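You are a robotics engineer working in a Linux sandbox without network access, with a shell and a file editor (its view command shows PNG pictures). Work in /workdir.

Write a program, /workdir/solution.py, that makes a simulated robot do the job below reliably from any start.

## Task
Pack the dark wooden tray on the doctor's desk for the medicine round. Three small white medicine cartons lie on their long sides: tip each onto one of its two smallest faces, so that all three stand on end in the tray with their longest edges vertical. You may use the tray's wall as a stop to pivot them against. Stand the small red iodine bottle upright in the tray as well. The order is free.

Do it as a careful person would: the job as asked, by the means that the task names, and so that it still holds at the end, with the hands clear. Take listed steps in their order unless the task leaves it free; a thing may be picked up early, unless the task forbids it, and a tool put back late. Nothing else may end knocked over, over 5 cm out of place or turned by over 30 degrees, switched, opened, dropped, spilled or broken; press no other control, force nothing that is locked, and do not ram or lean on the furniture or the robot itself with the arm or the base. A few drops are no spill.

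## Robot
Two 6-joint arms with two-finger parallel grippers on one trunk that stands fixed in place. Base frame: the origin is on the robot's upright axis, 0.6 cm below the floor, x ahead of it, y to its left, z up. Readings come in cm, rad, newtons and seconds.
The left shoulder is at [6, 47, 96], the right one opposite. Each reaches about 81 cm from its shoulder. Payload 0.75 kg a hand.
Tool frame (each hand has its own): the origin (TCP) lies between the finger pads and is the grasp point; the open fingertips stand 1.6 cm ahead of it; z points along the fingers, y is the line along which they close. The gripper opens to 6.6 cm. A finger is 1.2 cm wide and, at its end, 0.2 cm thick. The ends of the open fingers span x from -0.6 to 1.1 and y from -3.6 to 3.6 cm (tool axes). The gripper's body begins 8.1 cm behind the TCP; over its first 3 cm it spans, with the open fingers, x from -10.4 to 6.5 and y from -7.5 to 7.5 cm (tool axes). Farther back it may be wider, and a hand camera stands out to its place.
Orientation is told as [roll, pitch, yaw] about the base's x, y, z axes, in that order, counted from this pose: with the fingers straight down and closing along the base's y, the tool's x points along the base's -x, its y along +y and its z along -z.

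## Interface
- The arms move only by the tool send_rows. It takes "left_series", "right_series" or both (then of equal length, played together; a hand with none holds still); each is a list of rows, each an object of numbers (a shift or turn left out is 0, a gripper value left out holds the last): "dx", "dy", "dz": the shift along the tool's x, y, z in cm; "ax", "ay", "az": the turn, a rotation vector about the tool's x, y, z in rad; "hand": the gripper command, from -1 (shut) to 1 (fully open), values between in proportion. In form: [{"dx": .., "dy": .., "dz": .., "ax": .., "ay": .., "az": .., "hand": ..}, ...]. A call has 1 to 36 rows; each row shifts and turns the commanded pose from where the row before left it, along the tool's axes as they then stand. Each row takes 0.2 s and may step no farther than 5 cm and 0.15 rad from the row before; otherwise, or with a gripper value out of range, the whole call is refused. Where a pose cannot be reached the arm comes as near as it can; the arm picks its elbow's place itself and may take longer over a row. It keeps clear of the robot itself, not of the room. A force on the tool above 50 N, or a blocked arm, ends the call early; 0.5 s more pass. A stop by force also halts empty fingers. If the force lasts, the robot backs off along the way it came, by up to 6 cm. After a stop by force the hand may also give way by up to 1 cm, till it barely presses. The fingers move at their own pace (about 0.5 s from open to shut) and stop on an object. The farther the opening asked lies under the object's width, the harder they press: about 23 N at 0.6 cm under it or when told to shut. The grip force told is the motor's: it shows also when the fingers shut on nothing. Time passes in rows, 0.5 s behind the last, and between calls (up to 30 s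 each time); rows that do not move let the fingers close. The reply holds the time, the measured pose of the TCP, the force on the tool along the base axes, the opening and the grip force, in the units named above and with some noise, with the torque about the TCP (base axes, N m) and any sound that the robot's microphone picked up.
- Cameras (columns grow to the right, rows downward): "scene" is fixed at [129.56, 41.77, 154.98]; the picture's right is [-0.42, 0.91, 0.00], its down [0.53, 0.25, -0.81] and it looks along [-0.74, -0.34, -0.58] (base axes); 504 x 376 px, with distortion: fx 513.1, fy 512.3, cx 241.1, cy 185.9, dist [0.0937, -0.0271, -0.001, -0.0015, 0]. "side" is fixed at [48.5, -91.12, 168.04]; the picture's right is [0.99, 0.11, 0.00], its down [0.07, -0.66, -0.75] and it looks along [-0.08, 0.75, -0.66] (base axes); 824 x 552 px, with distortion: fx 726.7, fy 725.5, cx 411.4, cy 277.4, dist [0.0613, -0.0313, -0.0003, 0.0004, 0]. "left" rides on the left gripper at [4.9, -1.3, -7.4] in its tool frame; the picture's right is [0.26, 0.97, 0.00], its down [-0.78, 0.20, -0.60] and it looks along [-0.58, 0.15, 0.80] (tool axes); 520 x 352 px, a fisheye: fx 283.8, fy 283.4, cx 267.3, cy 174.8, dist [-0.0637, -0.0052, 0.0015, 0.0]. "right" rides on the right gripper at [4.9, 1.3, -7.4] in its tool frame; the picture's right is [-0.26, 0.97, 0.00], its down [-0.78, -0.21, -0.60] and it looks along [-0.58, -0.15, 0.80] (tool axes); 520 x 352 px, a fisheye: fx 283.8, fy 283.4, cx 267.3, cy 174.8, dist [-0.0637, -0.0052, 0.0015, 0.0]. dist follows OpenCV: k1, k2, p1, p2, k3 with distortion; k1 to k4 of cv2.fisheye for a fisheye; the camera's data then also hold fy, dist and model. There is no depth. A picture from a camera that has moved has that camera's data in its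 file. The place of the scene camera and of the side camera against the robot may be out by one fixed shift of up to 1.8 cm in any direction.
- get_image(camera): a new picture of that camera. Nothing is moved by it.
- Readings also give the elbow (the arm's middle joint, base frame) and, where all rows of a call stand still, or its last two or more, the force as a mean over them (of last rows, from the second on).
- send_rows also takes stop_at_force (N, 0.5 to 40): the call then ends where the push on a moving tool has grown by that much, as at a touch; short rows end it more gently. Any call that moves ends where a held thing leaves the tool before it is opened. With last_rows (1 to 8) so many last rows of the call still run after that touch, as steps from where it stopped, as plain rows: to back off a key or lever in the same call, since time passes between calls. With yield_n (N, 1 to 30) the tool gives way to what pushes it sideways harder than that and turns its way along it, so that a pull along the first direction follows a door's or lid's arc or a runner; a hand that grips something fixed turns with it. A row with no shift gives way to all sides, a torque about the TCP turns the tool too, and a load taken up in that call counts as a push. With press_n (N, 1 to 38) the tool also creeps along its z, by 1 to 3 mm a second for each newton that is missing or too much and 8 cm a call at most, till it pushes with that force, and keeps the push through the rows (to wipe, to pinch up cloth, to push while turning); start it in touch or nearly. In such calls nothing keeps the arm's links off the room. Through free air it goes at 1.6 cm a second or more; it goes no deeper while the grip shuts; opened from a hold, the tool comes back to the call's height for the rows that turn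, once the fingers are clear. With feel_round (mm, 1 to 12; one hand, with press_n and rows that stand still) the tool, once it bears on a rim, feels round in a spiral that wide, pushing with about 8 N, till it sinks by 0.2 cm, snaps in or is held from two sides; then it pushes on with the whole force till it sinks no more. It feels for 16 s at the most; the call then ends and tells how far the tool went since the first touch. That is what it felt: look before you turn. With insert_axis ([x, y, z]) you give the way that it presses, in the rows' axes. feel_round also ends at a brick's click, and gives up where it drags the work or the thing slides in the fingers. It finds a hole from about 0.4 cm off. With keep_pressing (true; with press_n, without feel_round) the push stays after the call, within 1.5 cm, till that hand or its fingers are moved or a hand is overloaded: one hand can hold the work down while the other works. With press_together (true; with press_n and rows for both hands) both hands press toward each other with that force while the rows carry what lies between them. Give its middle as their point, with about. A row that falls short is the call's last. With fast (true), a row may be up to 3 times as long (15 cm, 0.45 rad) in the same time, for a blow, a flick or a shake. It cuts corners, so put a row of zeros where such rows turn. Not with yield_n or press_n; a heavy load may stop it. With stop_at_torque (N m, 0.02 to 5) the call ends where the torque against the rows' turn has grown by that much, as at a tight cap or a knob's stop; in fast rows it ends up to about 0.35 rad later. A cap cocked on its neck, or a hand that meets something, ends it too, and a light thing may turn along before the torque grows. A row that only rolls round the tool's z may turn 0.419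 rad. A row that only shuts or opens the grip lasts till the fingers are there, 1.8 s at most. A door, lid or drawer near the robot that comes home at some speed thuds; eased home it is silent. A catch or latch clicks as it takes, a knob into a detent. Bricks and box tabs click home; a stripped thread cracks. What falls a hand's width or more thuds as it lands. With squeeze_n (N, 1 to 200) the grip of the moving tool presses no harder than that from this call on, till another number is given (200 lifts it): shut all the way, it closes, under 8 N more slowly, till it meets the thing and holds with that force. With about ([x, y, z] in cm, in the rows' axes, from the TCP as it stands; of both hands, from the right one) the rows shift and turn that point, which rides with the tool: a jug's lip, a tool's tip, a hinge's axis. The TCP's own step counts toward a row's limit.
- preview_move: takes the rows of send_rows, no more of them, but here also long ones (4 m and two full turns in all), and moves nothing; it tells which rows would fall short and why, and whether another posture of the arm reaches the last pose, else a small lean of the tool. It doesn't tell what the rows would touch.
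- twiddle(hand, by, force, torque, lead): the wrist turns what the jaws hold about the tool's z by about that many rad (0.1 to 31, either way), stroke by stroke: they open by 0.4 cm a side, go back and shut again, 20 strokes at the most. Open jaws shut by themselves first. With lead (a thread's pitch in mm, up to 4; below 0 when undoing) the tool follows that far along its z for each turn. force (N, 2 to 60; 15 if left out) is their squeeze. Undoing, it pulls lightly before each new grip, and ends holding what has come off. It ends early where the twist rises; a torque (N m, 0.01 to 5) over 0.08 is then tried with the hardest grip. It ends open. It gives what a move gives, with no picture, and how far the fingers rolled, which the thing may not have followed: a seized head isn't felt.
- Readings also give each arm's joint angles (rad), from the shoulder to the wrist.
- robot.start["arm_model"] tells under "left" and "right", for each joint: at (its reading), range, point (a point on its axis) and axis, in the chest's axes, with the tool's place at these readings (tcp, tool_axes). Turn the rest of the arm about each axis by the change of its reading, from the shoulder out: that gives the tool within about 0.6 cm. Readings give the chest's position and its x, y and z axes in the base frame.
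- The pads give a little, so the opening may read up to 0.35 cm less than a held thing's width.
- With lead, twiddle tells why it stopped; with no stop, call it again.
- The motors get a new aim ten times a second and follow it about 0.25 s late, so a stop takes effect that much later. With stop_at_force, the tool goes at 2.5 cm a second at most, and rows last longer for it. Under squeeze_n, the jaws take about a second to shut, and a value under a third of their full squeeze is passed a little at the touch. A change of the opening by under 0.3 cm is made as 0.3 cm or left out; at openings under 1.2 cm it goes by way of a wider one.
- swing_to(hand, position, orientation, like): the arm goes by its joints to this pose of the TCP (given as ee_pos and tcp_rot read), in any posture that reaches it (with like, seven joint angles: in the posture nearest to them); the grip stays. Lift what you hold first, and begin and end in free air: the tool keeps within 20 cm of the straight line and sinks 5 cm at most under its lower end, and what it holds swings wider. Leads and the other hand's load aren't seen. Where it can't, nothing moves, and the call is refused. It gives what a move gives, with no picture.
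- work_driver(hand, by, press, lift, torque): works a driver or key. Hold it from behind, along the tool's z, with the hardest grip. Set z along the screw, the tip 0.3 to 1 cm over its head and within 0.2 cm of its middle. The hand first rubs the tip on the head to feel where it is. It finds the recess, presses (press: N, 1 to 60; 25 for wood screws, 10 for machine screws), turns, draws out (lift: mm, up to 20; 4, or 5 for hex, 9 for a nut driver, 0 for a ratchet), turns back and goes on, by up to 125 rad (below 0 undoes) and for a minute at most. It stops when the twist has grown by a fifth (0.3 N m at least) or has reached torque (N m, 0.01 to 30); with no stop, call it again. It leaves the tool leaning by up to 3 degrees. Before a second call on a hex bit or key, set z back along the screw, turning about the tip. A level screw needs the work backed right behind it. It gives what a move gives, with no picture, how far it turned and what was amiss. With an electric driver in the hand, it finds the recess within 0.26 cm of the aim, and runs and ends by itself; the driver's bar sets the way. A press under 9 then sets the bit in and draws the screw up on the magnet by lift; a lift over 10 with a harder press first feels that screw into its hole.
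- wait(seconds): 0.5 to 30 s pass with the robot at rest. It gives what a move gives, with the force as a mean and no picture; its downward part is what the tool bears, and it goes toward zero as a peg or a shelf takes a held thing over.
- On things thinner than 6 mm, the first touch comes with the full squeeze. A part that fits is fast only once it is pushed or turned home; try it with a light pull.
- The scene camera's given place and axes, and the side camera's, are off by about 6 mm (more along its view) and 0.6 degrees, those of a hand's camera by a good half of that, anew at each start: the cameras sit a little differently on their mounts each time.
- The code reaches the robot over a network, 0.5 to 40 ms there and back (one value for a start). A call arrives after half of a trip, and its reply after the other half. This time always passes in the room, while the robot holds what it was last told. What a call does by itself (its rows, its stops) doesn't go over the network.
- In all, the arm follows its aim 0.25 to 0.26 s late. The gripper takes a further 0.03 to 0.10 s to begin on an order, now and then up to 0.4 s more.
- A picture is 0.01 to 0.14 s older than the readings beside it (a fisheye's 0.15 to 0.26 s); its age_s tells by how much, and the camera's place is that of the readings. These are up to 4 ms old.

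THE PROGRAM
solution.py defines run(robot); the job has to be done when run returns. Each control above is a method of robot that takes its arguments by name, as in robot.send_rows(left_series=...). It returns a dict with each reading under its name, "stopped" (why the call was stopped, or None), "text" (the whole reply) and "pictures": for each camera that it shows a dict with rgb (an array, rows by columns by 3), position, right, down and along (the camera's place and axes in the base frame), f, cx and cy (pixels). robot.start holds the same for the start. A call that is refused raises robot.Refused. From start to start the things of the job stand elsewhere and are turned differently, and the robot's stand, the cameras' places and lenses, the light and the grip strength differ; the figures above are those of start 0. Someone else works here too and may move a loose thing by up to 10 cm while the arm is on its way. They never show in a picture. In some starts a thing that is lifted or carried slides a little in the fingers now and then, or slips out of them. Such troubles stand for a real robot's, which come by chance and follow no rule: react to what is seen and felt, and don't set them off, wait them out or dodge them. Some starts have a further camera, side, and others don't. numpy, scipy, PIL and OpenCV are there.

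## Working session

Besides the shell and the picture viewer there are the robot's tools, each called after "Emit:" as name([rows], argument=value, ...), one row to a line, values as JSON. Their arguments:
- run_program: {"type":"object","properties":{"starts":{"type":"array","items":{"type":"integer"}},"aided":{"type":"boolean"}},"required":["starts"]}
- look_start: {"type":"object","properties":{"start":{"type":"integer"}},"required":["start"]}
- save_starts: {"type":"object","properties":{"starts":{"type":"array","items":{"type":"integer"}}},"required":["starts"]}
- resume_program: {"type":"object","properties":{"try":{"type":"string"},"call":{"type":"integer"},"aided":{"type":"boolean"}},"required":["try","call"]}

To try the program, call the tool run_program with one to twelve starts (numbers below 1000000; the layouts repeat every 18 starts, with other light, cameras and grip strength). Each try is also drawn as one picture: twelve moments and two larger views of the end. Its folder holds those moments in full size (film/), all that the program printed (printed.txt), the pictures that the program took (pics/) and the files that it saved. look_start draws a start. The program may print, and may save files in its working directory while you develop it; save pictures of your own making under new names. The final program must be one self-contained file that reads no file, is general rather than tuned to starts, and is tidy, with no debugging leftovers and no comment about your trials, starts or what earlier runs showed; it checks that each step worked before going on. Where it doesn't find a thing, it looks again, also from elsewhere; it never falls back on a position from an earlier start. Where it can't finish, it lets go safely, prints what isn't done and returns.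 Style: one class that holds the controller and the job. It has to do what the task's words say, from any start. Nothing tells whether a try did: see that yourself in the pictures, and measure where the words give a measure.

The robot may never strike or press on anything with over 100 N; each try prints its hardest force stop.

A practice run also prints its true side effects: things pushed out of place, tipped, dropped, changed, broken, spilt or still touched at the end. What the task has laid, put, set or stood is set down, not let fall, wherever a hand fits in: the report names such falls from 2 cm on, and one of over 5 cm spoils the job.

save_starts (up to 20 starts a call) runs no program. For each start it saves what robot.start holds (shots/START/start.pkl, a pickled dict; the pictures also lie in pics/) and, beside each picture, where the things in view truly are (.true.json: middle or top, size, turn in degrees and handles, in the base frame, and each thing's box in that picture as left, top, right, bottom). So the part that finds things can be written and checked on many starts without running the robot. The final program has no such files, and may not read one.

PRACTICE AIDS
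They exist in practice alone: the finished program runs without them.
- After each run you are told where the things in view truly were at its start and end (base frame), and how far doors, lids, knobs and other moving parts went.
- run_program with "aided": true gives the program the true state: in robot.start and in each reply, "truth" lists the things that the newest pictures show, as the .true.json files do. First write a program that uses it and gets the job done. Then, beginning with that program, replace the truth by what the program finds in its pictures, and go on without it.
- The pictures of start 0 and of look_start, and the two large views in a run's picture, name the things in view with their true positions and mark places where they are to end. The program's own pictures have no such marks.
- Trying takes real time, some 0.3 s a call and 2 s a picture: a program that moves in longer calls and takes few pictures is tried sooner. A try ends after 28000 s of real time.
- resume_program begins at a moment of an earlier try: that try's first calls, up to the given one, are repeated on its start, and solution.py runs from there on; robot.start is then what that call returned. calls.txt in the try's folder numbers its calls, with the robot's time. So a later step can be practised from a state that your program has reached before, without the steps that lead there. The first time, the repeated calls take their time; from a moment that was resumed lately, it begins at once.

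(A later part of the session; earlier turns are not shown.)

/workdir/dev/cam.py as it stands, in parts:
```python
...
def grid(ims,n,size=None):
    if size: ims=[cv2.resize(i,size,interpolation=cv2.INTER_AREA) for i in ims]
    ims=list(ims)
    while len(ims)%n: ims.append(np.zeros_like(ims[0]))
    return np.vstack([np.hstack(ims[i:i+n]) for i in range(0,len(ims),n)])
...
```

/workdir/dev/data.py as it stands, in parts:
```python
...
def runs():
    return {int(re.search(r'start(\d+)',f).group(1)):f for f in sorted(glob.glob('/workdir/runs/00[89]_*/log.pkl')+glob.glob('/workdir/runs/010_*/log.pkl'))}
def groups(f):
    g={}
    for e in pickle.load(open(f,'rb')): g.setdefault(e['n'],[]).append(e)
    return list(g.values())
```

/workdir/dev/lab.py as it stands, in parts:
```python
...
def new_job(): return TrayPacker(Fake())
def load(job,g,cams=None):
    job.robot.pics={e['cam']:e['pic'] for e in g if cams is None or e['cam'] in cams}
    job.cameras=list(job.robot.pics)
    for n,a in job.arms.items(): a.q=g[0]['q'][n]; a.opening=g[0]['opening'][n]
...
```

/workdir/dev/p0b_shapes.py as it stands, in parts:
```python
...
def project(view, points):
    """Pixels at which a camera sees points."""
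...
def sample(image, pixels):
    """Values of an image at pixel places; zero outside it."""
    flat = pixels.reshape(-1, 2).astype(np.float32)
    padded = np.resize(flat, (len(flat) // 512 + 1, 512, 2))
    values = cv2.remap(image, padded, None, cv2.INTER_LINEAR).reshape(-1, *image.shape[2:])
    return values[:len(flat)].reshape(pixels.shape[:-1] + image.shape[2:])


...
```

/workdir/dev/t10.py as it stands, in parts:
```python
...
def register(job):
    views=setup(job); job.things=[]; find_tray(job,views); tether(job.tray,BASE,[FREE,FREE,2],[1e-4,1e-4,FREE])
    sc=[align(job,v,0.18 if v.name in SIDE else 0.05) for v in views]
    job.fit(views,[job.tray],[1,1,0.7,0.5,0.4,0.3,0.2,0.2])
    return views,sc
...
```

```bash
cd /workdir/dev; cat p5_vision.py t10.py lab.py data.py
```

```text
    # ------------------------------------------------------------------ pictures

    def take_view(self, name):
        picture = self.robot.get_image(camera=name)["pictures"][name]
        red, green, blue = np.moveaxis(np.log(cv2.GaussianBlur(picture["rgb"].astype(np.float32), (0, 0), 0.7) + 25), -1, 0)
        view = Record(name=name, lens=picture, p=np.array(picture["position"], float),
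                      R=np.c_[picture["right"], picture["down"], picture["along"]],
                      colour=np.dstack([(red + green + blue) / 3, 1.5 * (red - green), 2 * (green - blue)]))
        view.free = self.free_of_robot(view)
        return view

    def free_of_robot(self, view):
        """Mask of the pixels that show neither the robot nor the rim of the lens."""
        free = np.zeros(view.colour.shape[:2], np.uint8)
        free[3:-3, 3:-3] = 1
        for arm in self.arms.values():
            tool = self.forward(arm, arm.q)
            parts = [tool.p + part @ tool.R.T for part in self.hand_parts(arm.opening)]
            if arm.name == view.name:
                parts = parts[len(self.body):]
            else:
                joints = [arm.shoulder - 15 * UP, arm.shoulder, tool.elbow, tool.wrist]
                parts += [np.vstack([a + 5.5 * BALL, b + 5.5 * BALL]) for a, b in zip(joints, joints[1:])]
                parts = [(part[:, None] + 1.2 * BALL).reshape(-1, 3) for part in parts]
            for part in parts:
                cv2.fillConvexPoly(free, cv2.convexHull(project(view, part).clip(-3000, 3000).astype(np.int32)), 0)
        return free.astype(np.float32)

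    def in_sight(self, view, points, thing):
        """Which points on a thing are in the picture, and hidden neither by the robot nor by other things."""
        seen = sample(view.free, project(view, points)) > 0.99
        rays = view.p - points[seen]
        rays = points[seen, None] + np.arange(0.6, 14, 0.6)[:, None] * (rays / np.linalg.norm(rays, axis=1)[:, None])[:, None]
        for solid in self.all_but(thing):
            seen[seen], rays = (clear := distance(rays, solid).min(axis=1, initial=9) > 0.3), rays[clear]
        for solid in self.tray_walls():
            seen[seen], rays = (clear := distance(rays, solid).min(axis=1, initial=9) > -0.1), rays[clear]
        return seen

    def edges(self, view, thing):
        """Points on the edges of a thing that a camera sees, with their pixels and the normals there."""
        shape = self.shapes[thing.kind]
        points = thing.p + shape.points @ thing.R.T
        facing = (shape.faces @ thing.R.T * (view.p - points)).sum(axis=2) > 0
        shown = np.where(shape.sharp, facing.any(axis=0), facing[0] != facing[1])
        shown[shown] = self.in_sight(view, points[shown], thing)
        points, tangents = points[shown], shape.tangents[shown] @ thing.R.T
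        pixels = project(view, points)
        rates = np.stack([project(view, points + 0.01 * axis) - pixels for axis in EYE], -1) / 0.01
        along = np.einsum("nij,nj->ni", rates, tangents)
        length = np.linalg.norm(along, axis=1) + 1e-6
        normals = along[:, ::-1] * [1, -1] / length[:, None]
        scale = view.lens["f"] / np.linalg.norm(view.p - points, axis=1)
        return Record(points=points, pixels=pixels, normals=normals, rates=np.einsum("ni,nij->nj", normals, rates),
                      scale=scale, weights=np.minimum(length / scale, 1))

    @staticmethod
    def edge_offsets(view, edges, reach):
        """Offsets in pixels from model edges to the likeliest colour steps near them, and the steps' clearness."""
        width = np.hypot(1.2, reach * edges.scale)[:, None]
        offsets = width * np.linspace(-2.5, 2.5, 25)
        gap = np.maximum(0.25 * width, 1.0)
        across, along = edges.normals[:, None], (edges.normals[:, ::-1] * [1, -1] * edges.scale[:, None])[:, None]
        middle = edges.pixels[:, None] + offsets[..., None] * across
        step = np.mean([sample(view.colour, middle + shift * along + gap[..., None] * across)
                        - sample(view.colour, middle + shift * along - gap[..., None] * across)
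                        for shift in (-0.4, -0.2, 0, 0.2, 0.4)], axis=0)
        step = np.linalg.norm(step, axis=2) * (sample(view.free, middle) > 0.99)
        before, peak, after = step[:, :-2], step[:, 1:-1], step[:, 2:]
        clearness = (peak >= np.maximum(before, after)) * peak ** 2 / (peak ** 2 + 0.25 ** 2)
        likely = clearness * np.exp(-0.5 * (offsets[:, 1:-1] / width) ** 2)
        best = np.arange(len(peak)), likely.argmax(axis=1)
        nudge = (after - before)[best] / np.maximum(2 * (2 * peak - before - after)[best], 1e-6)
        return offsets[:, 1:-1][best] + nudge.clip(-0.5, 0.5) * width[:, 0] * 5 / 24, likely[best]

    def fit(self, views, things, reaches):
        """Adjust things, cameras and what they are tethered to, so that model edges meet the pictures' edges."""
        bodies = list(views) + list(things)
        for body in bodies:
            if hasattr(body.anchor, "anchor") and not any(body.anchor is other for other in bodies):
                bodies.append(body.anchor)
        columns = {id(body): slice(6 * i, 6 * i + 6) for i, body in enumerate(bodies)}

        def equations(points, rates, body, other):
            rows = np.zeros((len(points), 6 * len(bodies)))
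            for sign, member in ((1, body), (-1, other)):
                if id(member) in columns:
                    rows[:, columns[id(member)]] = sign * np.c_[rates[:, :3], rates[:, 3:] + np.cross(points - member.p, rates[:, :3])]
            return rows

        for reach in reaches:
            rows, misses = [], []
            for body in bodies:
                axes, expected = body.anchor.R.T, chain(body.anchor, body.expected)
                rates = np.kron(np.eye(2), axes) / body.slack[:, None]
                rows.append(equations(np.tile(body.p, (6, 1)), rates, body, body.anchor))
                misses.append(rates @ np.r_[expected.p - body.p, turn_between(body.R, expected.R)])
            for view, thing in itertools.product(views, things):
                edges = self.edges(view, thing)
                if len(edges.points):
                    offsets, clearness = self.edge_offsets(view, edges, reach)
                    weights = np.sqrt(clearness * edges.weights) / np.hypot(2.0, 0.15 * edges.scale)
                    rows.append(equations(edges.points, np.c_[edges.rates, 0 * edges.rates] * weights[:, None], thing, view))
                    misses.append(offsets * weights)
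            rows = np.vstack(rows)
            steps = np.linalg.solve(rows.T @ rows, rows.T @ np.concatenate(misses))
            for body in bodies:
                step = steps[columns[id(body)]]
                body.p, body.R = body.p + step[:3], turn(step[3:]) @ body.R
from lab import *
from scipy.ndimage import gaussian_filter
def outline(job,view,kind,centres,axes,margin):
    shape=job.shapes[kind]
    offsets,faces=shape.points@axes.T,shape.faces@axes.T
    facing=(view.p-centres)@faces.transpose(0,2,1)>(faces*offsets).sum(2)[:,None]
    which,edge=np.nonzero(facing[0]!=facing[1])
    points=centres[which]+offsets[edge]; bulge=margin*(shape.bulges@axes.T)[edge]
    return which,np.array([points-bulge,points+bulge])
def contrast(view,kind,pairs):
    i,o=sample(view.paint,project(view,pairs))
    ok=(i[...,1]>0.99)&(o[...,1]>0.99)
    return ok*np.clip((i[...,0]-o[...,0])/0.6,-1,1),ok
def find_tray(job,views):
    g=np.arange(-21,21.1,1.5); C=np.array([(55+x,y,74.3) for x in g for y in g]); H=np.arange(-6,7)*0.08; total=0
    for view in views:
        maps=[]
        for h in H:
            which,pairs=outline(job,view,'tray',C,about_z(h),0.8); s,ok=contrast(view,'tray',pairs)
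            maps.append(np.bincount(which,s,len(C))/(np.bincount(which,ok,len(C))+20))
        k=3.0 if view.name in SIDE else 1.0
        total=total+np.log(gaussian_filter(np.exp(20*np.reshape(maps,(len(H),len(g),-1))),(0.4*k,k,k)))
    h,c=np.unravel_index(total.argmax(),(len(H),len(C)))
    job.tray=pose(C[c],about_z(H[h])); job.tray.kind='tray'
def align(job,view,reach):
    _,pairs=outline(job,view,'tray',job.tray.p[None],job.tray.R,0.7)
    g=np.linspace(-reach,reach,25); V=np.array([(a,b,c) for a in g for b in g for c in (g[4:-4:4] if view.name in SIDE else [0])])
    turns=Rotation.from_rotvec(V@view.R.T).as_matrix()
    s,ok=contrast(view,'tray',view.p+(pairs-view.p)[:,None]@turns)
    s=s.sum(1)/(ok.sum(1)+15)-0.1*(V**2).sum(1)/reach**2; k=s.argmax(); view.R=turns[k]@view.R
    return s[k]
def setup(job):
    views=[job.take_view(c) for c in job.cameras]
    for v in views:
        v.paint=np.dstack([v.colour[...,1]-0.5*v.colour[...,0],v.free])
        if v.name in SIDE:
            tool=tether(job.forward(job.arms[v.name],job.arms[v.name].q),BASE,0.8,0.05); tether(v,tool,0.25,0.006)
        else: tether(v,BASE,1.0,0.01)
    return views
FREE=1e3
def register(job):
    views=setup(job); job.things=[]; find_tray(job,views); tether(job.tray,BASE,[FREE,FREE,2],[1e-4,1e-4,FREE])
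    sc=[align(job,v,0.18 if v.name in SIDE else 0.05) for v in views]
    job.fit(views,[job.tray],[1,1,0.7,0.5,0.4,0.3,0.2,0.2])
    return views,sc
if __name__=='__main__':
  R=runs(); ims=[]
  for s in R:
    G=[g for g in groups(R[s]) if g[0]['tag']=='survey']
    for g in (G[0],G[-1]):
        job=new_job(); load(job,g); true_scene(job,g); T=job.tray; things=job.things; t0=time.time(); out=[]
        views,sc=register(job)
        print(s,f'{time.time()-t0:.1f}',np.array(sc),job.tray.p-T.p,np.degrees(turn_between(T.R,job.tray.R))[2].round(1),*[f"{v.name[:2]} {(b:=v.anchor).p-b.expected.p} {np.degrees(turn_between(b.expected.R,b.R)).round(0)}" for v in views if v.name in SIDE])
        if str(s) in sys.argv[1:] and g is G[0]:
            job.things=[Record(**{**vars(t),**vars(chain(job.tray,chain(inverse(T),t)))}) for t in things]
            ims+=[show(job,v,[job.tray]+job.things) for v in views]
  cv2.imwrite('../v/a.png',grid(ims,4))
import os; os.environ['OMP_NUM_THREADS']='1'; os.environ['OPENBLAS_NUM_THREADS']='1'
import pickle,time,sys
from data import *
from cam import grid
import cv2; cv2.setNumThreads(1)
PARTS=['p0_head.py','p0b_shapes.py','p3_init.py','p1_arm.py','p2_plan.py','p5_vision.py']+[f for f in ['p6_job.py'] if os.path.exists(f)]
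exec(''.join(open(f).read()+('\n' if f[1] in '1235' else '') for f in PARTS))
np.set_printoptions(precision=2,suppress=True,linewidth=200)
START=pickle.load(open('../shots/9/start.pkl','rb'))
BASE=pose(np.zeros(3),EYE)
class Fake:
    start=START
    def get_image(s,camera): return {'pictures':{camera:s.pics[camera]}}
def new_job(): return TrayPacker(Fake())
def load(job,g,cams=None):
    job.robot.pics={e['cam']:e['pic'] for e in g if cams is None or e['cam'] in cams}
    job.cameras=list(job.robot.pics)
    for n,a in job.arms.items(): a.q=g[0]['q'][n]; a.opening=g[0]['opening'][n]
def truth(g): return list({tuple(t['centre']):t for e in g for t in e['truth']}.values())
def true_scene(job,g):
    seen=truth(g); T=[t for t in seen if t['name']=='wooden tray']
    if T: job.tray=pose(np.array(T[0]['centre'])-[0,0,3.2],about_z(math.radians(T[0]['yaw']+90))); job.tray.kind='tray'
    job.things=[]
    for t in seen:
        h=t['foot_top_z'][1]-t['foot_top_z'][0]; yaw=math.radians(t['yaw'])
        if t['name']=='medicine box': job.things.append(job.resting('carton','end' if h>7 else 'side' if h>4.3 else 'flat',*t['centre'][:2],yaw))
        if t['name']=='iodine bottle': job.things.append(job.resting('bottle','end' if h>7 else 'side',*t['centre'][:2],yaw))
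def show(job,view,things,size=(520,380),zoom=True,k=3):
    im=cv2.resize(view.lens['rgb'][:,:,::-1],None,fx=k,fy=k,interpolation=cv2.INTER_CUBIC); im=(255*(im/255)**0.75).astype(np.uint8); U=[]
    im[cv2.resize(view.free,None,fx=k,fy=k)<0.5,0]=120
    for t in things:
        e=job.edges(view,t); U.append(e.pixels)
        for u,n,sc in zip(e.pixels,e.normals,e.scale):
            d=n[::-1]*[1,-1]*0.3*sc
            a,b=((u-d+0.5)*k-0.5)*16,((u+d+0.5)*k-0.5)*16
            cv2.line(im,tuple(a.astype(int).tolist()),tuple(b.astype(int).tolist()),(255,255,0) if t.kind!='carton' else (255,0,255),1,cv2.LINE_AA,4)
    U=np.vstack(U)*k if U else []
    if zoom and len(U):
        c=(U.min(0)+U.max(0))/2; s=min(np.array(size)/(np.ptp(U,axis=0)+60))
        if s<1: im=cv2.GaussianBlur(im,(0,0),0.35/s)
        return cv2.warpAffine(im,np.array([[s,0,size[0]/2-c[0]*s],[0,s,size[1]/2-c[1]*s]]),size)
    return cv2.resize(im,size,interpolation=cv2.INTER_AREA)
import glob,pickle,re
def runs():
    return {int(re.search(r'start(\d+)',f).group(1)):f for f in sorted(glob.glob('/workdir/runs/00[89]_*/log.pkl')+glob.glob('/workdir/runs/010_*/log.pkl'))}
def groups(f):
    g={}
    for e in pickle.load(open(f,'rb')): g.setdefault(e['n'],[]).append(e)
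    return list(g.values())
```

```bash
cd /workdir/dev; cat devlib.py aided2.py; cat t12.py
```

```text
def truth_scene(job, things):
    T = [t for t in things if t['name'] == 'wooden tray' and 'centre' in t][0]
    job.tray = pose(np.array(T['centre']) - [0, 0, 3.2], about_z(math.radians(T['yaw'] + 90)))
    job.things = []
    for t in things:
        if t['name'] == 'medicine box':
            job.things.append(job.resting('carton', 'side', *t['centre'][:2], math.radians(t['yaw'])))
        if t['name'] == 'iodine bottle':
            job.things.append(job.resting('bottle', 'end', *t['centre'][:2], 0))

import pickle
np.set_printoptions(precision=2,suppress=True,linewidth=200)
import builtins
NOTES=open('notes.txt','w')
def print(*a):
    builtins.print(*a,file=NOTES,flush=True)
    if str(a[0])[:4] in('STOP','MOVE','LOST','END','no r'): builtins.print(*a)
def loose(tr): return [t for t in tr if 'centre' in t and t['name'][:3] in('med','iod','woo')]
class Aided(TrayPacker):
    log=[]; seen=[]
    def snap(s,tag,cams,arm=None):
        got={}
        for c in cams:
            r=s.robot.get_image(camera=c)
            for t in loose(r['truth']): got[tuple(t['centre'])]=t
            s.log.append(dict(tag=tag,cam=c,pic=r['pictures'][c],truth=loose(r.get('truth')),arm=arm and arm.name,q={n:a.q.copy() for n,a in s.arms.items()},opening={n:a.opening for n,a in s.arms.items()},
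                 grip=s.grip and dict(p=s.grip.held.p,R=s.grip.held.R,kind=s.grip.thing.kind),n=s.count))
        s.count+=1
        s.seen=list(got.values())
        if arm:
            t=s.forward(arm,arm.q); near=[x for x in s.seen if x['name'][:3]!='woo']
            if near:
                x=min(near,key=lambda x:np.linalg.norm(x['centre']-t.p)); s.near=x
                print('   ',tag,x['centre'],'tool',((x['centre']-t.p)@t.R).round(1),x['yaw'],x['tilt'],x['foot_top_z'][0],'op',arm.opening)
    def scene(s):
        old=s.things
        T=[t for t in s.seen if t['name']=='wooden tray'][0]
        s.tray=pose(np.array(T['centre'])-[0,0,3.2],about_z(math.radians(T['yaw']+90))); s.things=[]
        for t in s.seen:
            h=t['foot_top_z'][1]-t['foot_top_z'][0]; yaw=math.radians(t['yaw'])
            if t['name']=='medicine box':
                po='end' if h>7 else 'side' if h>4.3 else 'flat'
                if po=='end':
                    o=[o for o in old if o.posture=='end' and np.linalg.norm(o.p-t['centre'])<3]
                    yaw=math.atan2(*o[0].R[1::-1,0]) if o else 0
                s.things.append(s.resting('carton',po,*t['centre'][:2],yaw))
            if t['name']=='iodine bottle': s.things.append(s.resting('bottle','end' if h>7 else 'side',*t['centre'][:2],yaw))
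    def moved(s,thing):
        return min(np.linalg.norm((x['centre']-thing.p)[:2]) for x in s.seen)>1.0
    def send(s,arm,rows,**o):
        for first in range(0,len(rows),36):
            s.reply=reply=s.robot.send_rows(**{arm.name+'_series':rows[first:first+36]},**o); s.read(reply)
            if reply['stopped']: print('STOP',reply['stopped']); arm.command=arm.q.copy(); return False
        return True
    def home(s,arm):
        path=s.route(arm,arm.q,s.forward(arm,arm.home),arm.opening)
        if path is None:
            print('no route home'); s.go_straight(arm,raised(s.forward(arm,arm.q),8)); path=s.sweep(arm,arm.q,arm.home)
        s.follow(arm,path,3.0)
    def one(s,g,pl):
        arm=g.arm
        print(g.thing.kind,g.thing.posture,arm.name,g.thing.p,np.degrees([g.lean,pl.lean,pl.spot[2]]),pl.thing.p)
        s.set_jaws(arm,g.opening)
        s.follow(arm,s.route(arm,arm.q,backed_off(g.tool,HOVER['pick']),g.opening),3.0); s.snap('hover',s.cameras,arm)
        if s.moved(g.thing): print('MOVED at hover'); return
        s.go_straight(arm,backed_off(g.tool,2.5)); s.snap('near',[arm.name],arm)
        if s.moved(g.thing): print('MOVED at near'); return
        s.go_straight(arm,g.tool,0.6); s.snap('at',[arm.name],arm)
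        s.set_jaws(arm,0,SQUEEZE[g.thing.kind]); s.grip=g; s.snap('shut',[arm.name],arm)
        ok=arm.opening>1.5 and s.go_straight(arm,raised(g.tool,HOVER['pick'])); s.snap('lifted',[arm.name],arm)
        ok=ok and arm.opening>1.5 and s.follow(arm,s.route(arm,arm.q,raised(pl.tool,HOVER['place']),g.width,g),2.0); s.snap('over',s.cameras,arm)
        if not ok or arm.opening<1.5:
            print('LOST'); s.grip=None; s.set_jaws(arm,5); s.go_straight(arm,raised(s.forward(arm,arm.q),4)); return
        drop=s.near['foot_top_z'][0]-s.tray.p[2]-TRAY_FLOOR
        end=raised(s.forward(arm,arm.q),-drop)
        s.go_straight(arm,raised(end,1.2),0.6); s.snap('low',[arm.name],arm)
        arm.touching=True; out=[]
        for h in (0.6,0.1,-0.4,-0.9):
            s.go_straight(arm,raised(end,h),0.4); out.append((round(s.forward(arm,arm.q).p[2]-end.p[2],2),s.reply[arm.name+'_ft_force'][2]))
        print('    down',' '.join(f'{a}/{b}' for a,b in out)); s.snap('down',[arm.name],arm)
        s.set_jaws(arm,min(g.width+3,6.6)); arm.touching=False; s.grip=None
        s.go_straight(arm,raised(end,7))
        s.things=s.all_but(g.thing)+[pl.thing]
    def run(s):
        s.count=0
        for a in s.arms.values(): s.follow(a,s.sweep(a,a.q,a.home),3.0)
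        for i in range(8):
            s.snap('survey',s.cameras); s.scene()
            w=s.plan()
            if not w: break
            s.one(*w.first); s.grip=None; s.home(w.first[0].arm)
        print('END',sum(bool(s.packed(t)) for t in s.things))
def run(robot):
    j=Aided(robot)
    try: j.run()
    finally: pickle.dump(j.log,open('log.pkl','wb'))
from t10 import *
R=runs(); ims=[]
for s in map(int,sys.argv[1:]):
    G=[g for g in groups(R[s]) if g[0]['tag']=='survey']
    job=new_job(); load(job,G[2]); views,sc=register(job)
    row=[[],[],[]]
    for v in views:
        ring=np.array([(x,y,0) for x in np.arange(-24,10,1.) for y in np.arange(-22,23,1.) if x<-14 or abs(y)>18])
        u=project(v,job.tray.p+ring@job.tray.R.T); ok=sample(v.free,u)>.99
        desk=np.median(sample(v.colour,u)[ok],0); print(s,v.name,desk)
        c=v.colour-desk
        U=u[ok]; U=np.vstack([U,project(v,job.tray.p+np.array([[11,16,8],[11,-16,8],[-30,0,5]])@job.tray.R.T)]); cc=(U.min(0)+U.max(0))/2; k=min(np.array([340,240])/np.ptp(U,axis=0))
        M=np.array([[k,0,170-cc[0]*k],[0,k,120-cc[1]*k]]); w=lambda im:cv2.warpAffine(im,M,(340,240),flags=cv2.INTER_CUBIC)
        g=lambda x:cv2.cvtColor(np.clip(x*255,0,255).astype(np.uint8),cv2.COLOR_GRAY2BGR)
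        row[0].append(w(v.lens['rgb'][:,:,::-1].copy())); row[1].append(w(g(0.5-c[...,1]))); row[2].append(w(g(0.5-c[...,2]*0.8)))
    ims+=[x for t in zip(*row) for x in t]
cv2.imwrite('../v/a.png',grid(ims,6))
```

```bash
cd /workdir/dev; cat cam.py t5.py; ls ../runs ../runs/008* | head -60; python t10.py 3 5 2>&1 | tail -40
```

```text
from kin import *
import json,glob
np.set_printoptions(precision=2,suppress=True,linewidth=200)
def proj(c,P,p=None,R=None):
    if R is None: R=np.c_[c['right'],c['down'],c['along']]
    if p is None: p=np.array(c['position'])
    X=(np.asarray(P,float)-p)@R
    d=c['dist']
    if c['model']=='fisheye':
        r=np.hypot(X[...,0],X[...,1])+1e-9; t=np.arctan2(r,X[...,2]); t2=t*t
        s=t*(1+t2*(d[0]+t2*(d[1]+t2*(d[2]+t2*d[3]))))/r
        x,y=X[...,0]*s,X[...,1]*s
    else:
        a,b=X[...,0]/X[...,2],X[...,1]/X[...,2]; r2=a*a+b*b
        k=1+r2*(d[0]+r2*(d[1]+r2*d[4]))
        x=a*k+2*d[2]*a*b+d[3]*(r2+2*a*a); y=b*k+d[2]*(r2+2*b*b)+2*d[3]*a*b
    return np.stack([c['f']*x+c['cx'],c['fy']*y+c['cy']],-1)
def box_edges(c,size,R):
    s=np.array(size)/2; out=[]
    for ax in range(3):
        o=[i for i in range(3) if i!=ax]
        for a in(-1,1):
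            for b in(-1,1):
                p=np.zeros((12,3)); p[:,ax]=np.linspace(-1,1,12); p[:,o[0]]=a; p[:,o[1]]=b
                out.append(np.array(c)+(p*s)@R.T)
    return out
def truth_lines(things):
    L=[]
    for t in things:
        if t['name'] in('medicine box','wooden tray') and 'centre' in t: L+=box_edges(t['centre'],t['size'],Rz(np.radians(t['yaw'])))
        if t['name']=='wooden tray' and 'top' in t: L+=box_edges(t['top'],t['size']+[0],Rz(np.radians(t['yaw'])))
        if t['name']=='iodine bottle':
            a=np.linspace(0,2*np.pi,30)
            for z in(-4.25,4.25): L.append(np.array(t['centre'])+np.c_[2*np.cos(a),2*np.sin(a),z+0*a])
    return L
def draw(c,lines,k=2,col=(255,255,0),im=None,p=None,R=None):
    if im is None: im=cv2.resize(c['rgb'][:,:,::-1],None,fx=k,fy=k,interpolation=cv2.INTER_CUBIC)
    for l in lines:
        u=(proj(c,l,p,R)+0.5)*k-0.5
        if np.abs(u).max()<1e4: cv2.polylines(im,[(u*16).astype(np.int32)],False,col,1,cv2.LINE_AA,4)
    return im
def grid(ims,n,size=None):
    if size: ims=[cv2.resize(i,size,interpolation=cv2.INTER_AREA) for i in ims]
    ims=list(ims)
    while len(ims)%n: ims.append(np.zeros_like(ims[0]))
    return np.vstack([np.hstack(ims[i:i+n]) for i in range(0,len(ims),n)])
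def start_truth(s):
    seen={}
    for f in glob.glob(f'/workdir/shots/{s}/pics/*.true.json'):
        for t in json.load(open(f))['things']: seen[(t['name'],tuple(t.get('centre',t.get('top'))))]=t
    return list(seen.values())
import pickle,time,sys
from cam import start_truth
exec(''.join(open(f).read() for f in ['p0_head.py','p3_init.py','p1_arm.py','p2_plan.py','devlib.py']))
np.set_printoptions(precision=2,suppress=True,linewidth=200)
for s in map(int,sys.argv[1:]):
    job=TrayPacker(Record(start=pickle.load(open(f'../shots/{s}/start.pkl','rb'))))
    truth_scene(job,start_truth(s)); t0=time.time(); out=[]
    while True:
        w=job.plan()
        if not w: break
        g,pl=w.first
        job.things=job.all_but(g.thing)+[pl.thing]
        l=(pl.thing.p-job.tray.p)@job.tray.R
        out.append(f"{g.thing.kind[0]}{g.arm.name[0].upper()} l{np.degrees(g.lean):.0f} o{g.opening:.1f} ({l[0]:.0f},{l[1]:.0f}) h{np.degrees(pl.spot[2]):.0f} m{w.merit:.1f}/{len(w.todo)}")
    print(s,len(out),f'{time.time()-t0:.0f}s',' | '.join(out))
../runs:
004_start1
005_start11
006_start11
007_start9
008_start0
008_start2
009_start3
009_start4
009_start5
009_start6
009_start7
009_start8
010_start10
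010_start11
010_start12
010_start13
010_start14
010_start15
010_start16
010_start17
010_start19

../runs/008_start0:
calls.txt
film
film.png
log.pkl
pics
printed.txt
solution.py

../runs/008_start2:
calls.txt
film
film.png
log.pkl
pics
printed.txt
solution.py
0 0.7 [0.64 0.51 0.56 0.77] [ 0.36  0.34 -0.12] 0.1 ri [0.13 0.22 0.5 ] [2. 0. 1.] le [-0.13  0.06  0.48] [-1. -0. -3.]
0 0.6 [0.57 0.56 0.56 0.75] [0.22 0.77 0.03] -0.0 ri [0.09 0.36 0.6 ] [ 2. -1.  1.] le [ 0.07 -0.43  0.24] [ 1. -0. -3.]
2 0.8 [0.74 0.62 0.52 0.54] [0.31 0.37 0.05] -0.5 ri [-0.09  0.07  0.43] [-0. -0.  3.] le [ 0.33 -0.48  0.1 ] [-1. -0.  1.]
2 0.7 [0.72 0.54 0.53 0.53] [ 0.03 -0.04  0.3 ] -0.4 ri [0.06 0.78 0.31] [-1. -1.  3.] le [ 0.3  -0.79  0.01] [-1.  0.  1.]
3 0.7 [0.56 0.52 0.58 0.67] [-0.13  0.54  0.31] -0.5 ri [ 0.44 -0.67 -0.3 ] [-8. -1.  3.] le [-0.03  0.4   0.91] [-5.  2.  2.]
3 0.6 [0.48 0.48 0.58 0.59] [-0.07  0.25  0.29] -0.3 ri [ 0.24 -0.05 -0.25] [-10.  -2.   3.] le [0.03 0.03 0.74] [-5.  2.  2.]
4 0.7 [0.48 0.54 0.54 0.65] [-0.65  0.52 -0.76] 0.5 ri [ 0.27 -0.05 -0.15] [-4.  0. -2.] le [-0.42  0.76  0.46] [-1. -1. -0.]
4 0.7 [0.5  0.46 0.64 0.6 ] [-0.67  0.26  0.2 ] 0.2 ri [ 0.43 -0.17  0.16] [-4.  0. -2.] le [-0.32  0.67  0.83] [-1. -1. -1.]
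5 0.7 [0.6  0.53 0.51 0.55] [-0.48 -0.14 -0.31] -0.2 ri [ 0.04 -0.21  0.24] [ 1.  1. -1.] le [-0.11  0.07  0.42] [-2.  1.  2.]
5 0.7 [0.6  0.52 0.47 0.54] [-0.3  -0.22 -0.7 ] -0.5 ri [ 0.   -0.31  0.08] [ 2.  0. -1.] le [ 0.34 -0.11  0.21] [-2.  1.  2.]
6 0.7 [0.55 0.42 0.44 0.6 ] [-0.54 -0.01  0.58] -0.3 ri [-0.24 -0.27  0.24] [-1.  2.  1.] le [ 0.16 -0.22  0.07] [-1. -4. -2.]
6 0.6 [0.6  0.52 0.58 0.59] [-0.42 -0.08  0.22] -0.3 ri [-0.12 -0.3   0.15] [-1.  1.  1.] le [-0.02 -0.11  0.58] [ 0. -4. -2.]
7 0.6 [0.49 0.57 0.49 0.48] [ 0.32 -0.23 -0.29] -0.5 ri [0.64 0.03 0.27] [-1. -2. -2.] le [0.   0.13 0.64] [-0. -2. -2.]
7 0.6 [0.46 0.59 0.54 0.45] [ 0.3  -0.31 -0.29] -0.5 ri [0.64 0.14 0.26] [-1. -3. -1.] le [-0.    0.09  0.64] [-0. -2. -2.]
8 0.6 [0.68 0.54 0.55 0.76] [-0.28  0.19  0.69] -0.2 ri [ 0.03 -0.44  0.34] [-3. -0.  2.] le [-0.37  0.45 -0.12] [ 2.  2. -1.]
8 0.6 [0.61 0.53 0.6  0.79] [-0.48  0.16  0.28] -0.4 ri [ 0.09 -0.38  0.17] [-3. -0.  2.] le [-0.41  0.45 -0.18] [ 2.  2. -1.]
10 0.7 [0.58 0.53 0.54 0.59] [ 0.01 -0.55  0.36] 0.4 ri [0.15 0.66 0.65] [ 2. -2. -0.] le [ 0.28 -0.32  0.42] [ 0.  0. -1.]
10 0.7 [0.53 0.51 0.55 0.47] [ 0.29 -0.41  0.8 ] 0.4 ri [-0.02 -0.35  0.99] [ 4. -2. -0.] le [ 0.42 -0.41  0.51] [ 0.  0. -1.]
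11 0.7 [0.49 0.46 0.53 0.69] [-1.29  0.06  0.47] -0.2 ri [ 0.18 -0.47  0.11] [-2. -2.  3.] le [-0.42  0.84  0.47] [ 1. -1. -2.]
11 0.7 [0.5  0.49 0.52 0.67] [-1.25  0.01  0.47] -0.3 ri [ 0.21 -0.43  0.13] [-2. -2.  3.] le [-0.42  0.84  0.39] [ 1. -1. -2.]
12 0.6 [0.58 0.52 0.52 0.51] [0.01 0.28 0.57] 0.2 ri [0.43 0.15 0.18] [-1. -0.  1.] le [ 0.07 -0.14  0.6 ] [-3.  2. -1.]
12 0.7 [0.47 0.5  0.56 0.51] [0.07 0.59 0.65] 0.0 ri [0.46 0.42 0.18] [-2. -1.  1.] le [-0.03 -0.7   0.48] [-2.  1. -0.]
13 0.7 [0.64 0.59 0.51 0.6 ] [ 0.06 -0.57  1.19] 0.3 ri [ 0.41 -0.34  0.4 ] [-2.  1. -3.] le [-0.28 -0.13  0.41] [-3.  1.  1.]
13 0.6 [0.6  0.47 0.62 0.63] [ 0.27 -0.52  1.17] 0.3 ri [ 0.35 -0.44  0.42] [-2. -0. -3.] le [-0.38 -0.08  0.37] [-2.  0.  0.]
14 0.6 [0.75 0.47 0.57 0.58] [-0.14  0.22 -0.11] -0.5 ri [-0.22 -0.27  0.73] [3. 1. 0.] le [0.16 0.55 0.57] [ 1. -3. -1.]
14 0.6 [0.52 0.44 0.5  0.56] [-0.97 -0.85  0.14] -0.6 ri [-0.03 -0.01  0.33] [2. 1. 0.] le [ 0.08 -0.08  0.69] [ 0. -2. -1.]
15 0.6 [0.59 0.47 0.49 0.56] [ 0.09  0.03 -0.02] 0.2 ri [0.15 0.02 0.2 ] [ 0.  2. -1.] le [ 0.27 -0.26  0.61] [-1. -2. -3.]
15 0.6 [0.57 0.41 0.47 0.6 ] [0.36 0.02 0.  ] 0.1 ri [0.25 0.07 0.24] [ 0.  1. -1.] le [ 0.35 -0.29  0.45] [-0. -2. -3.]
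16 0.7 [0.6  0.66 0.5  0.5 ] [-0.26 -0.29 -0.03] -0.4 ri [ 0.09 -0.53  0.11] [-1.  1. -1.] le [-0.21 -0.02  0.87] [-3. -1. -0.]
16 0.6 [0.67 0.64 0.54 0.62] [-0.23 -0.17 -0.03] -0.4 ri [ 0.02 -0.63  0.15] [-0.  1. -1.] le [-0.15  0.01  0.83] [-3. -1. -0.]
17 0.6 [0.55 0.5  0.57 0.51] [-0.73  0.29 -0.65] -0.3 ri [-0.27 -0.02  0.26] [ 1.  2. -1.] le [-0.27  0.66  0.25] [0. 0. 2.]
17 0.6 [0.56 0.49 0.59 0.47] [-0.98 -0.36  0.23] 0.1 ri [-0.04  0.44  0.34] [-0.  1. -1.] le [-0.34  0.26  0.58] [-0. -0.  1.]
19 0.6 [0.72 0.52 0.45 0.63] [ 0.18 -0.4   0.15] -0.7 ri [-0.08 -0.82  0.21] [-2.  0.  2.] le [-0.12  0.51  0.52] [-1.  2.  1.]
19 0.6 [0.65 0.5  0.47 0.59] [ 0.38 -0.4   0.17] -0.7 ri [-0.11 -0.82  0.28] [-3. -0.  2.] le [-0.19  0.47  0.41] [-1.  2.  2.]
```

View /workdir/v/a.png

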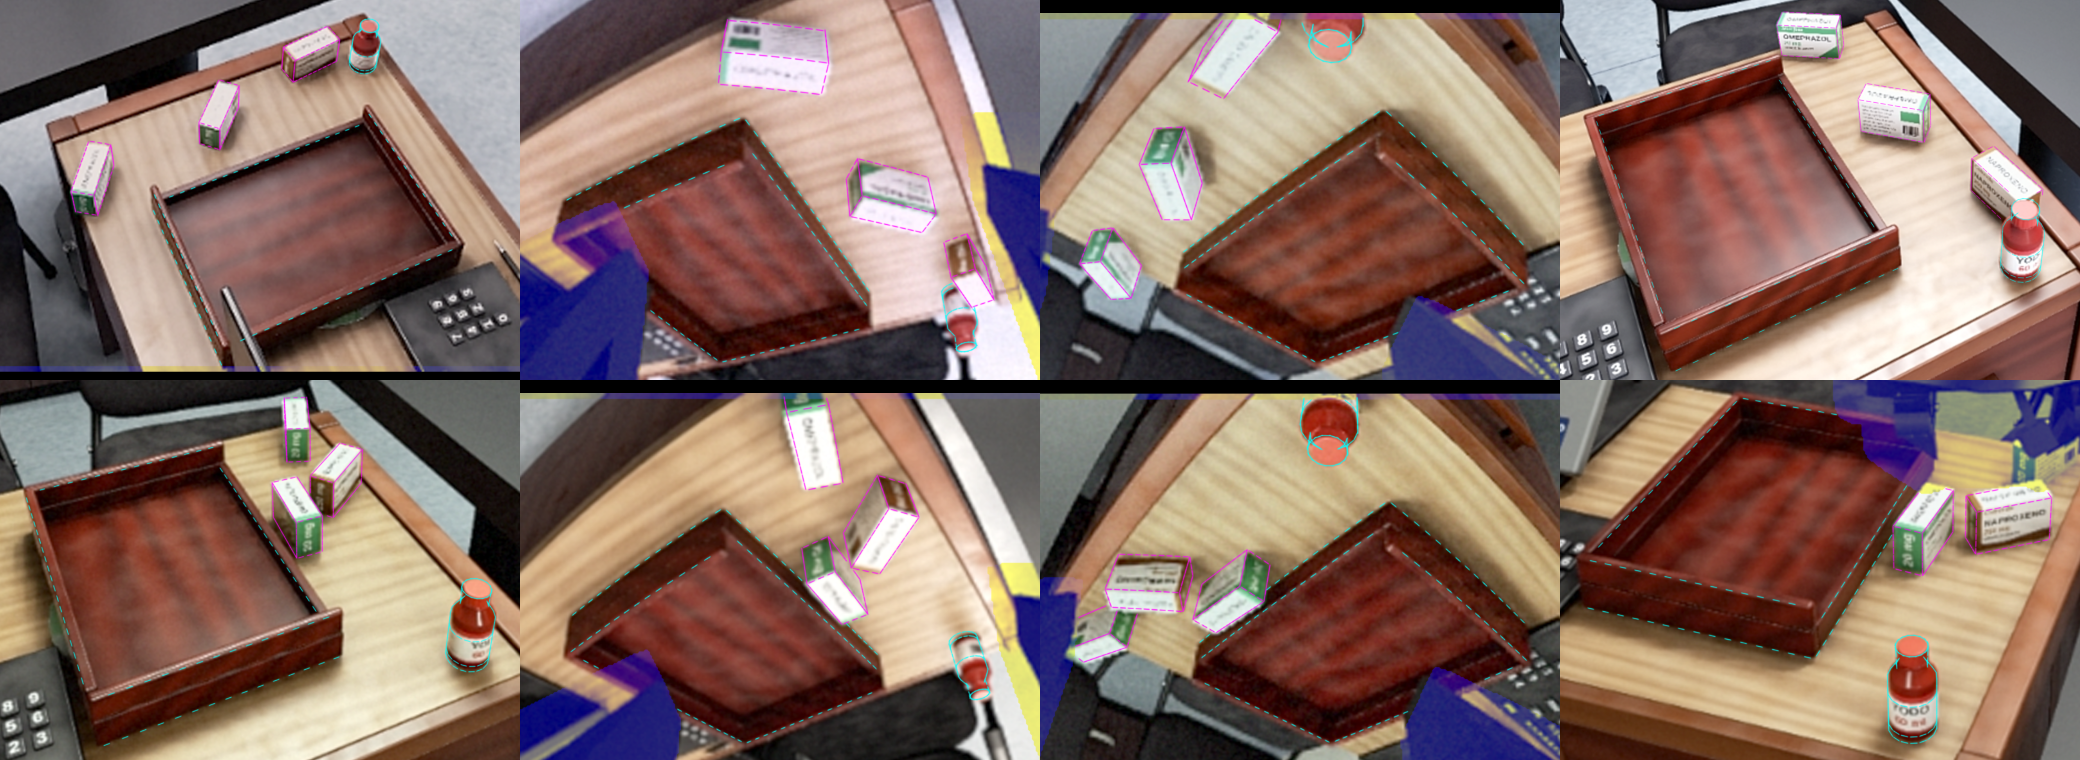

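```bash
cd /workdir/dev; cat > t13.py <<'EOF'
from t10 import *
R=runs(); ims=[]
def ramp(x,a,b): return np.clip(2*(x-a)/(b-a)-1,-1,1)
def evidence(job,v):
    ring=np.array([(x,y,0) for x in np.arange(-24,10,1.) for y in np.arange(-22,23,1.) if x<-14 or abs(y)>18])
    u=project(v,job.tray.p+ring@job.tray.R.T); ok=sample(v.free,u)>.99
    desk=np.median(sample(v.colour,u)[ok],0)
    l,r,y=np.moveaxis(v.colour-desk,-1,0)
    warm=r+0.4*y
    pale=np.minimum(ramp(-warm,0.02,0.25),ramp(l-1.5*r,-0.6,-0.1))
    red=np.minimum(ramp(r,0.2,0.7),ramp(l+0.6*r,-0.4,0.1))
    return pale,red,u[ok]
for s in map(int,sys.argv[2:]):
    G=[g for g in groups(R[s]) if g[0]['tag']=='survey']
    job=new_job(); load(job,G[int(sys.argv[1])]); views,sc=register(job)
    for v in views:
        pale,red,U=evidence(job,v)
        U=np.vstack([U,project(v,job.tray.p+np.array([[11,16,8],[11,-16,8],[-30,0,5]])@job.tray.R.T)]); cc=(U.min(0)+U.max(0))/2; k=min(np.array([340,240])/np.ptp(U,axis=0))
        M=np.array([[k,0,170-cc[0]*k],[0,k,120-cc[1]*k]]); w=lambda im:cv2.warpAffine(im,M,(340,240),flags=cv2.INTER_CUBIC)
        e=np.dstack([(pale+1)*127,(pale+1)*127,(red+1)*127]).astype(np.uint8)
        ims+=[w(v.lens['rgb'][:,:,::-1].copy()),w(e)]
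cv2.imwrite('../v/a.png',grid(ims,6))
EOF
python t13.py 3 0 3 4 6 8
```

```text
(no output)
```

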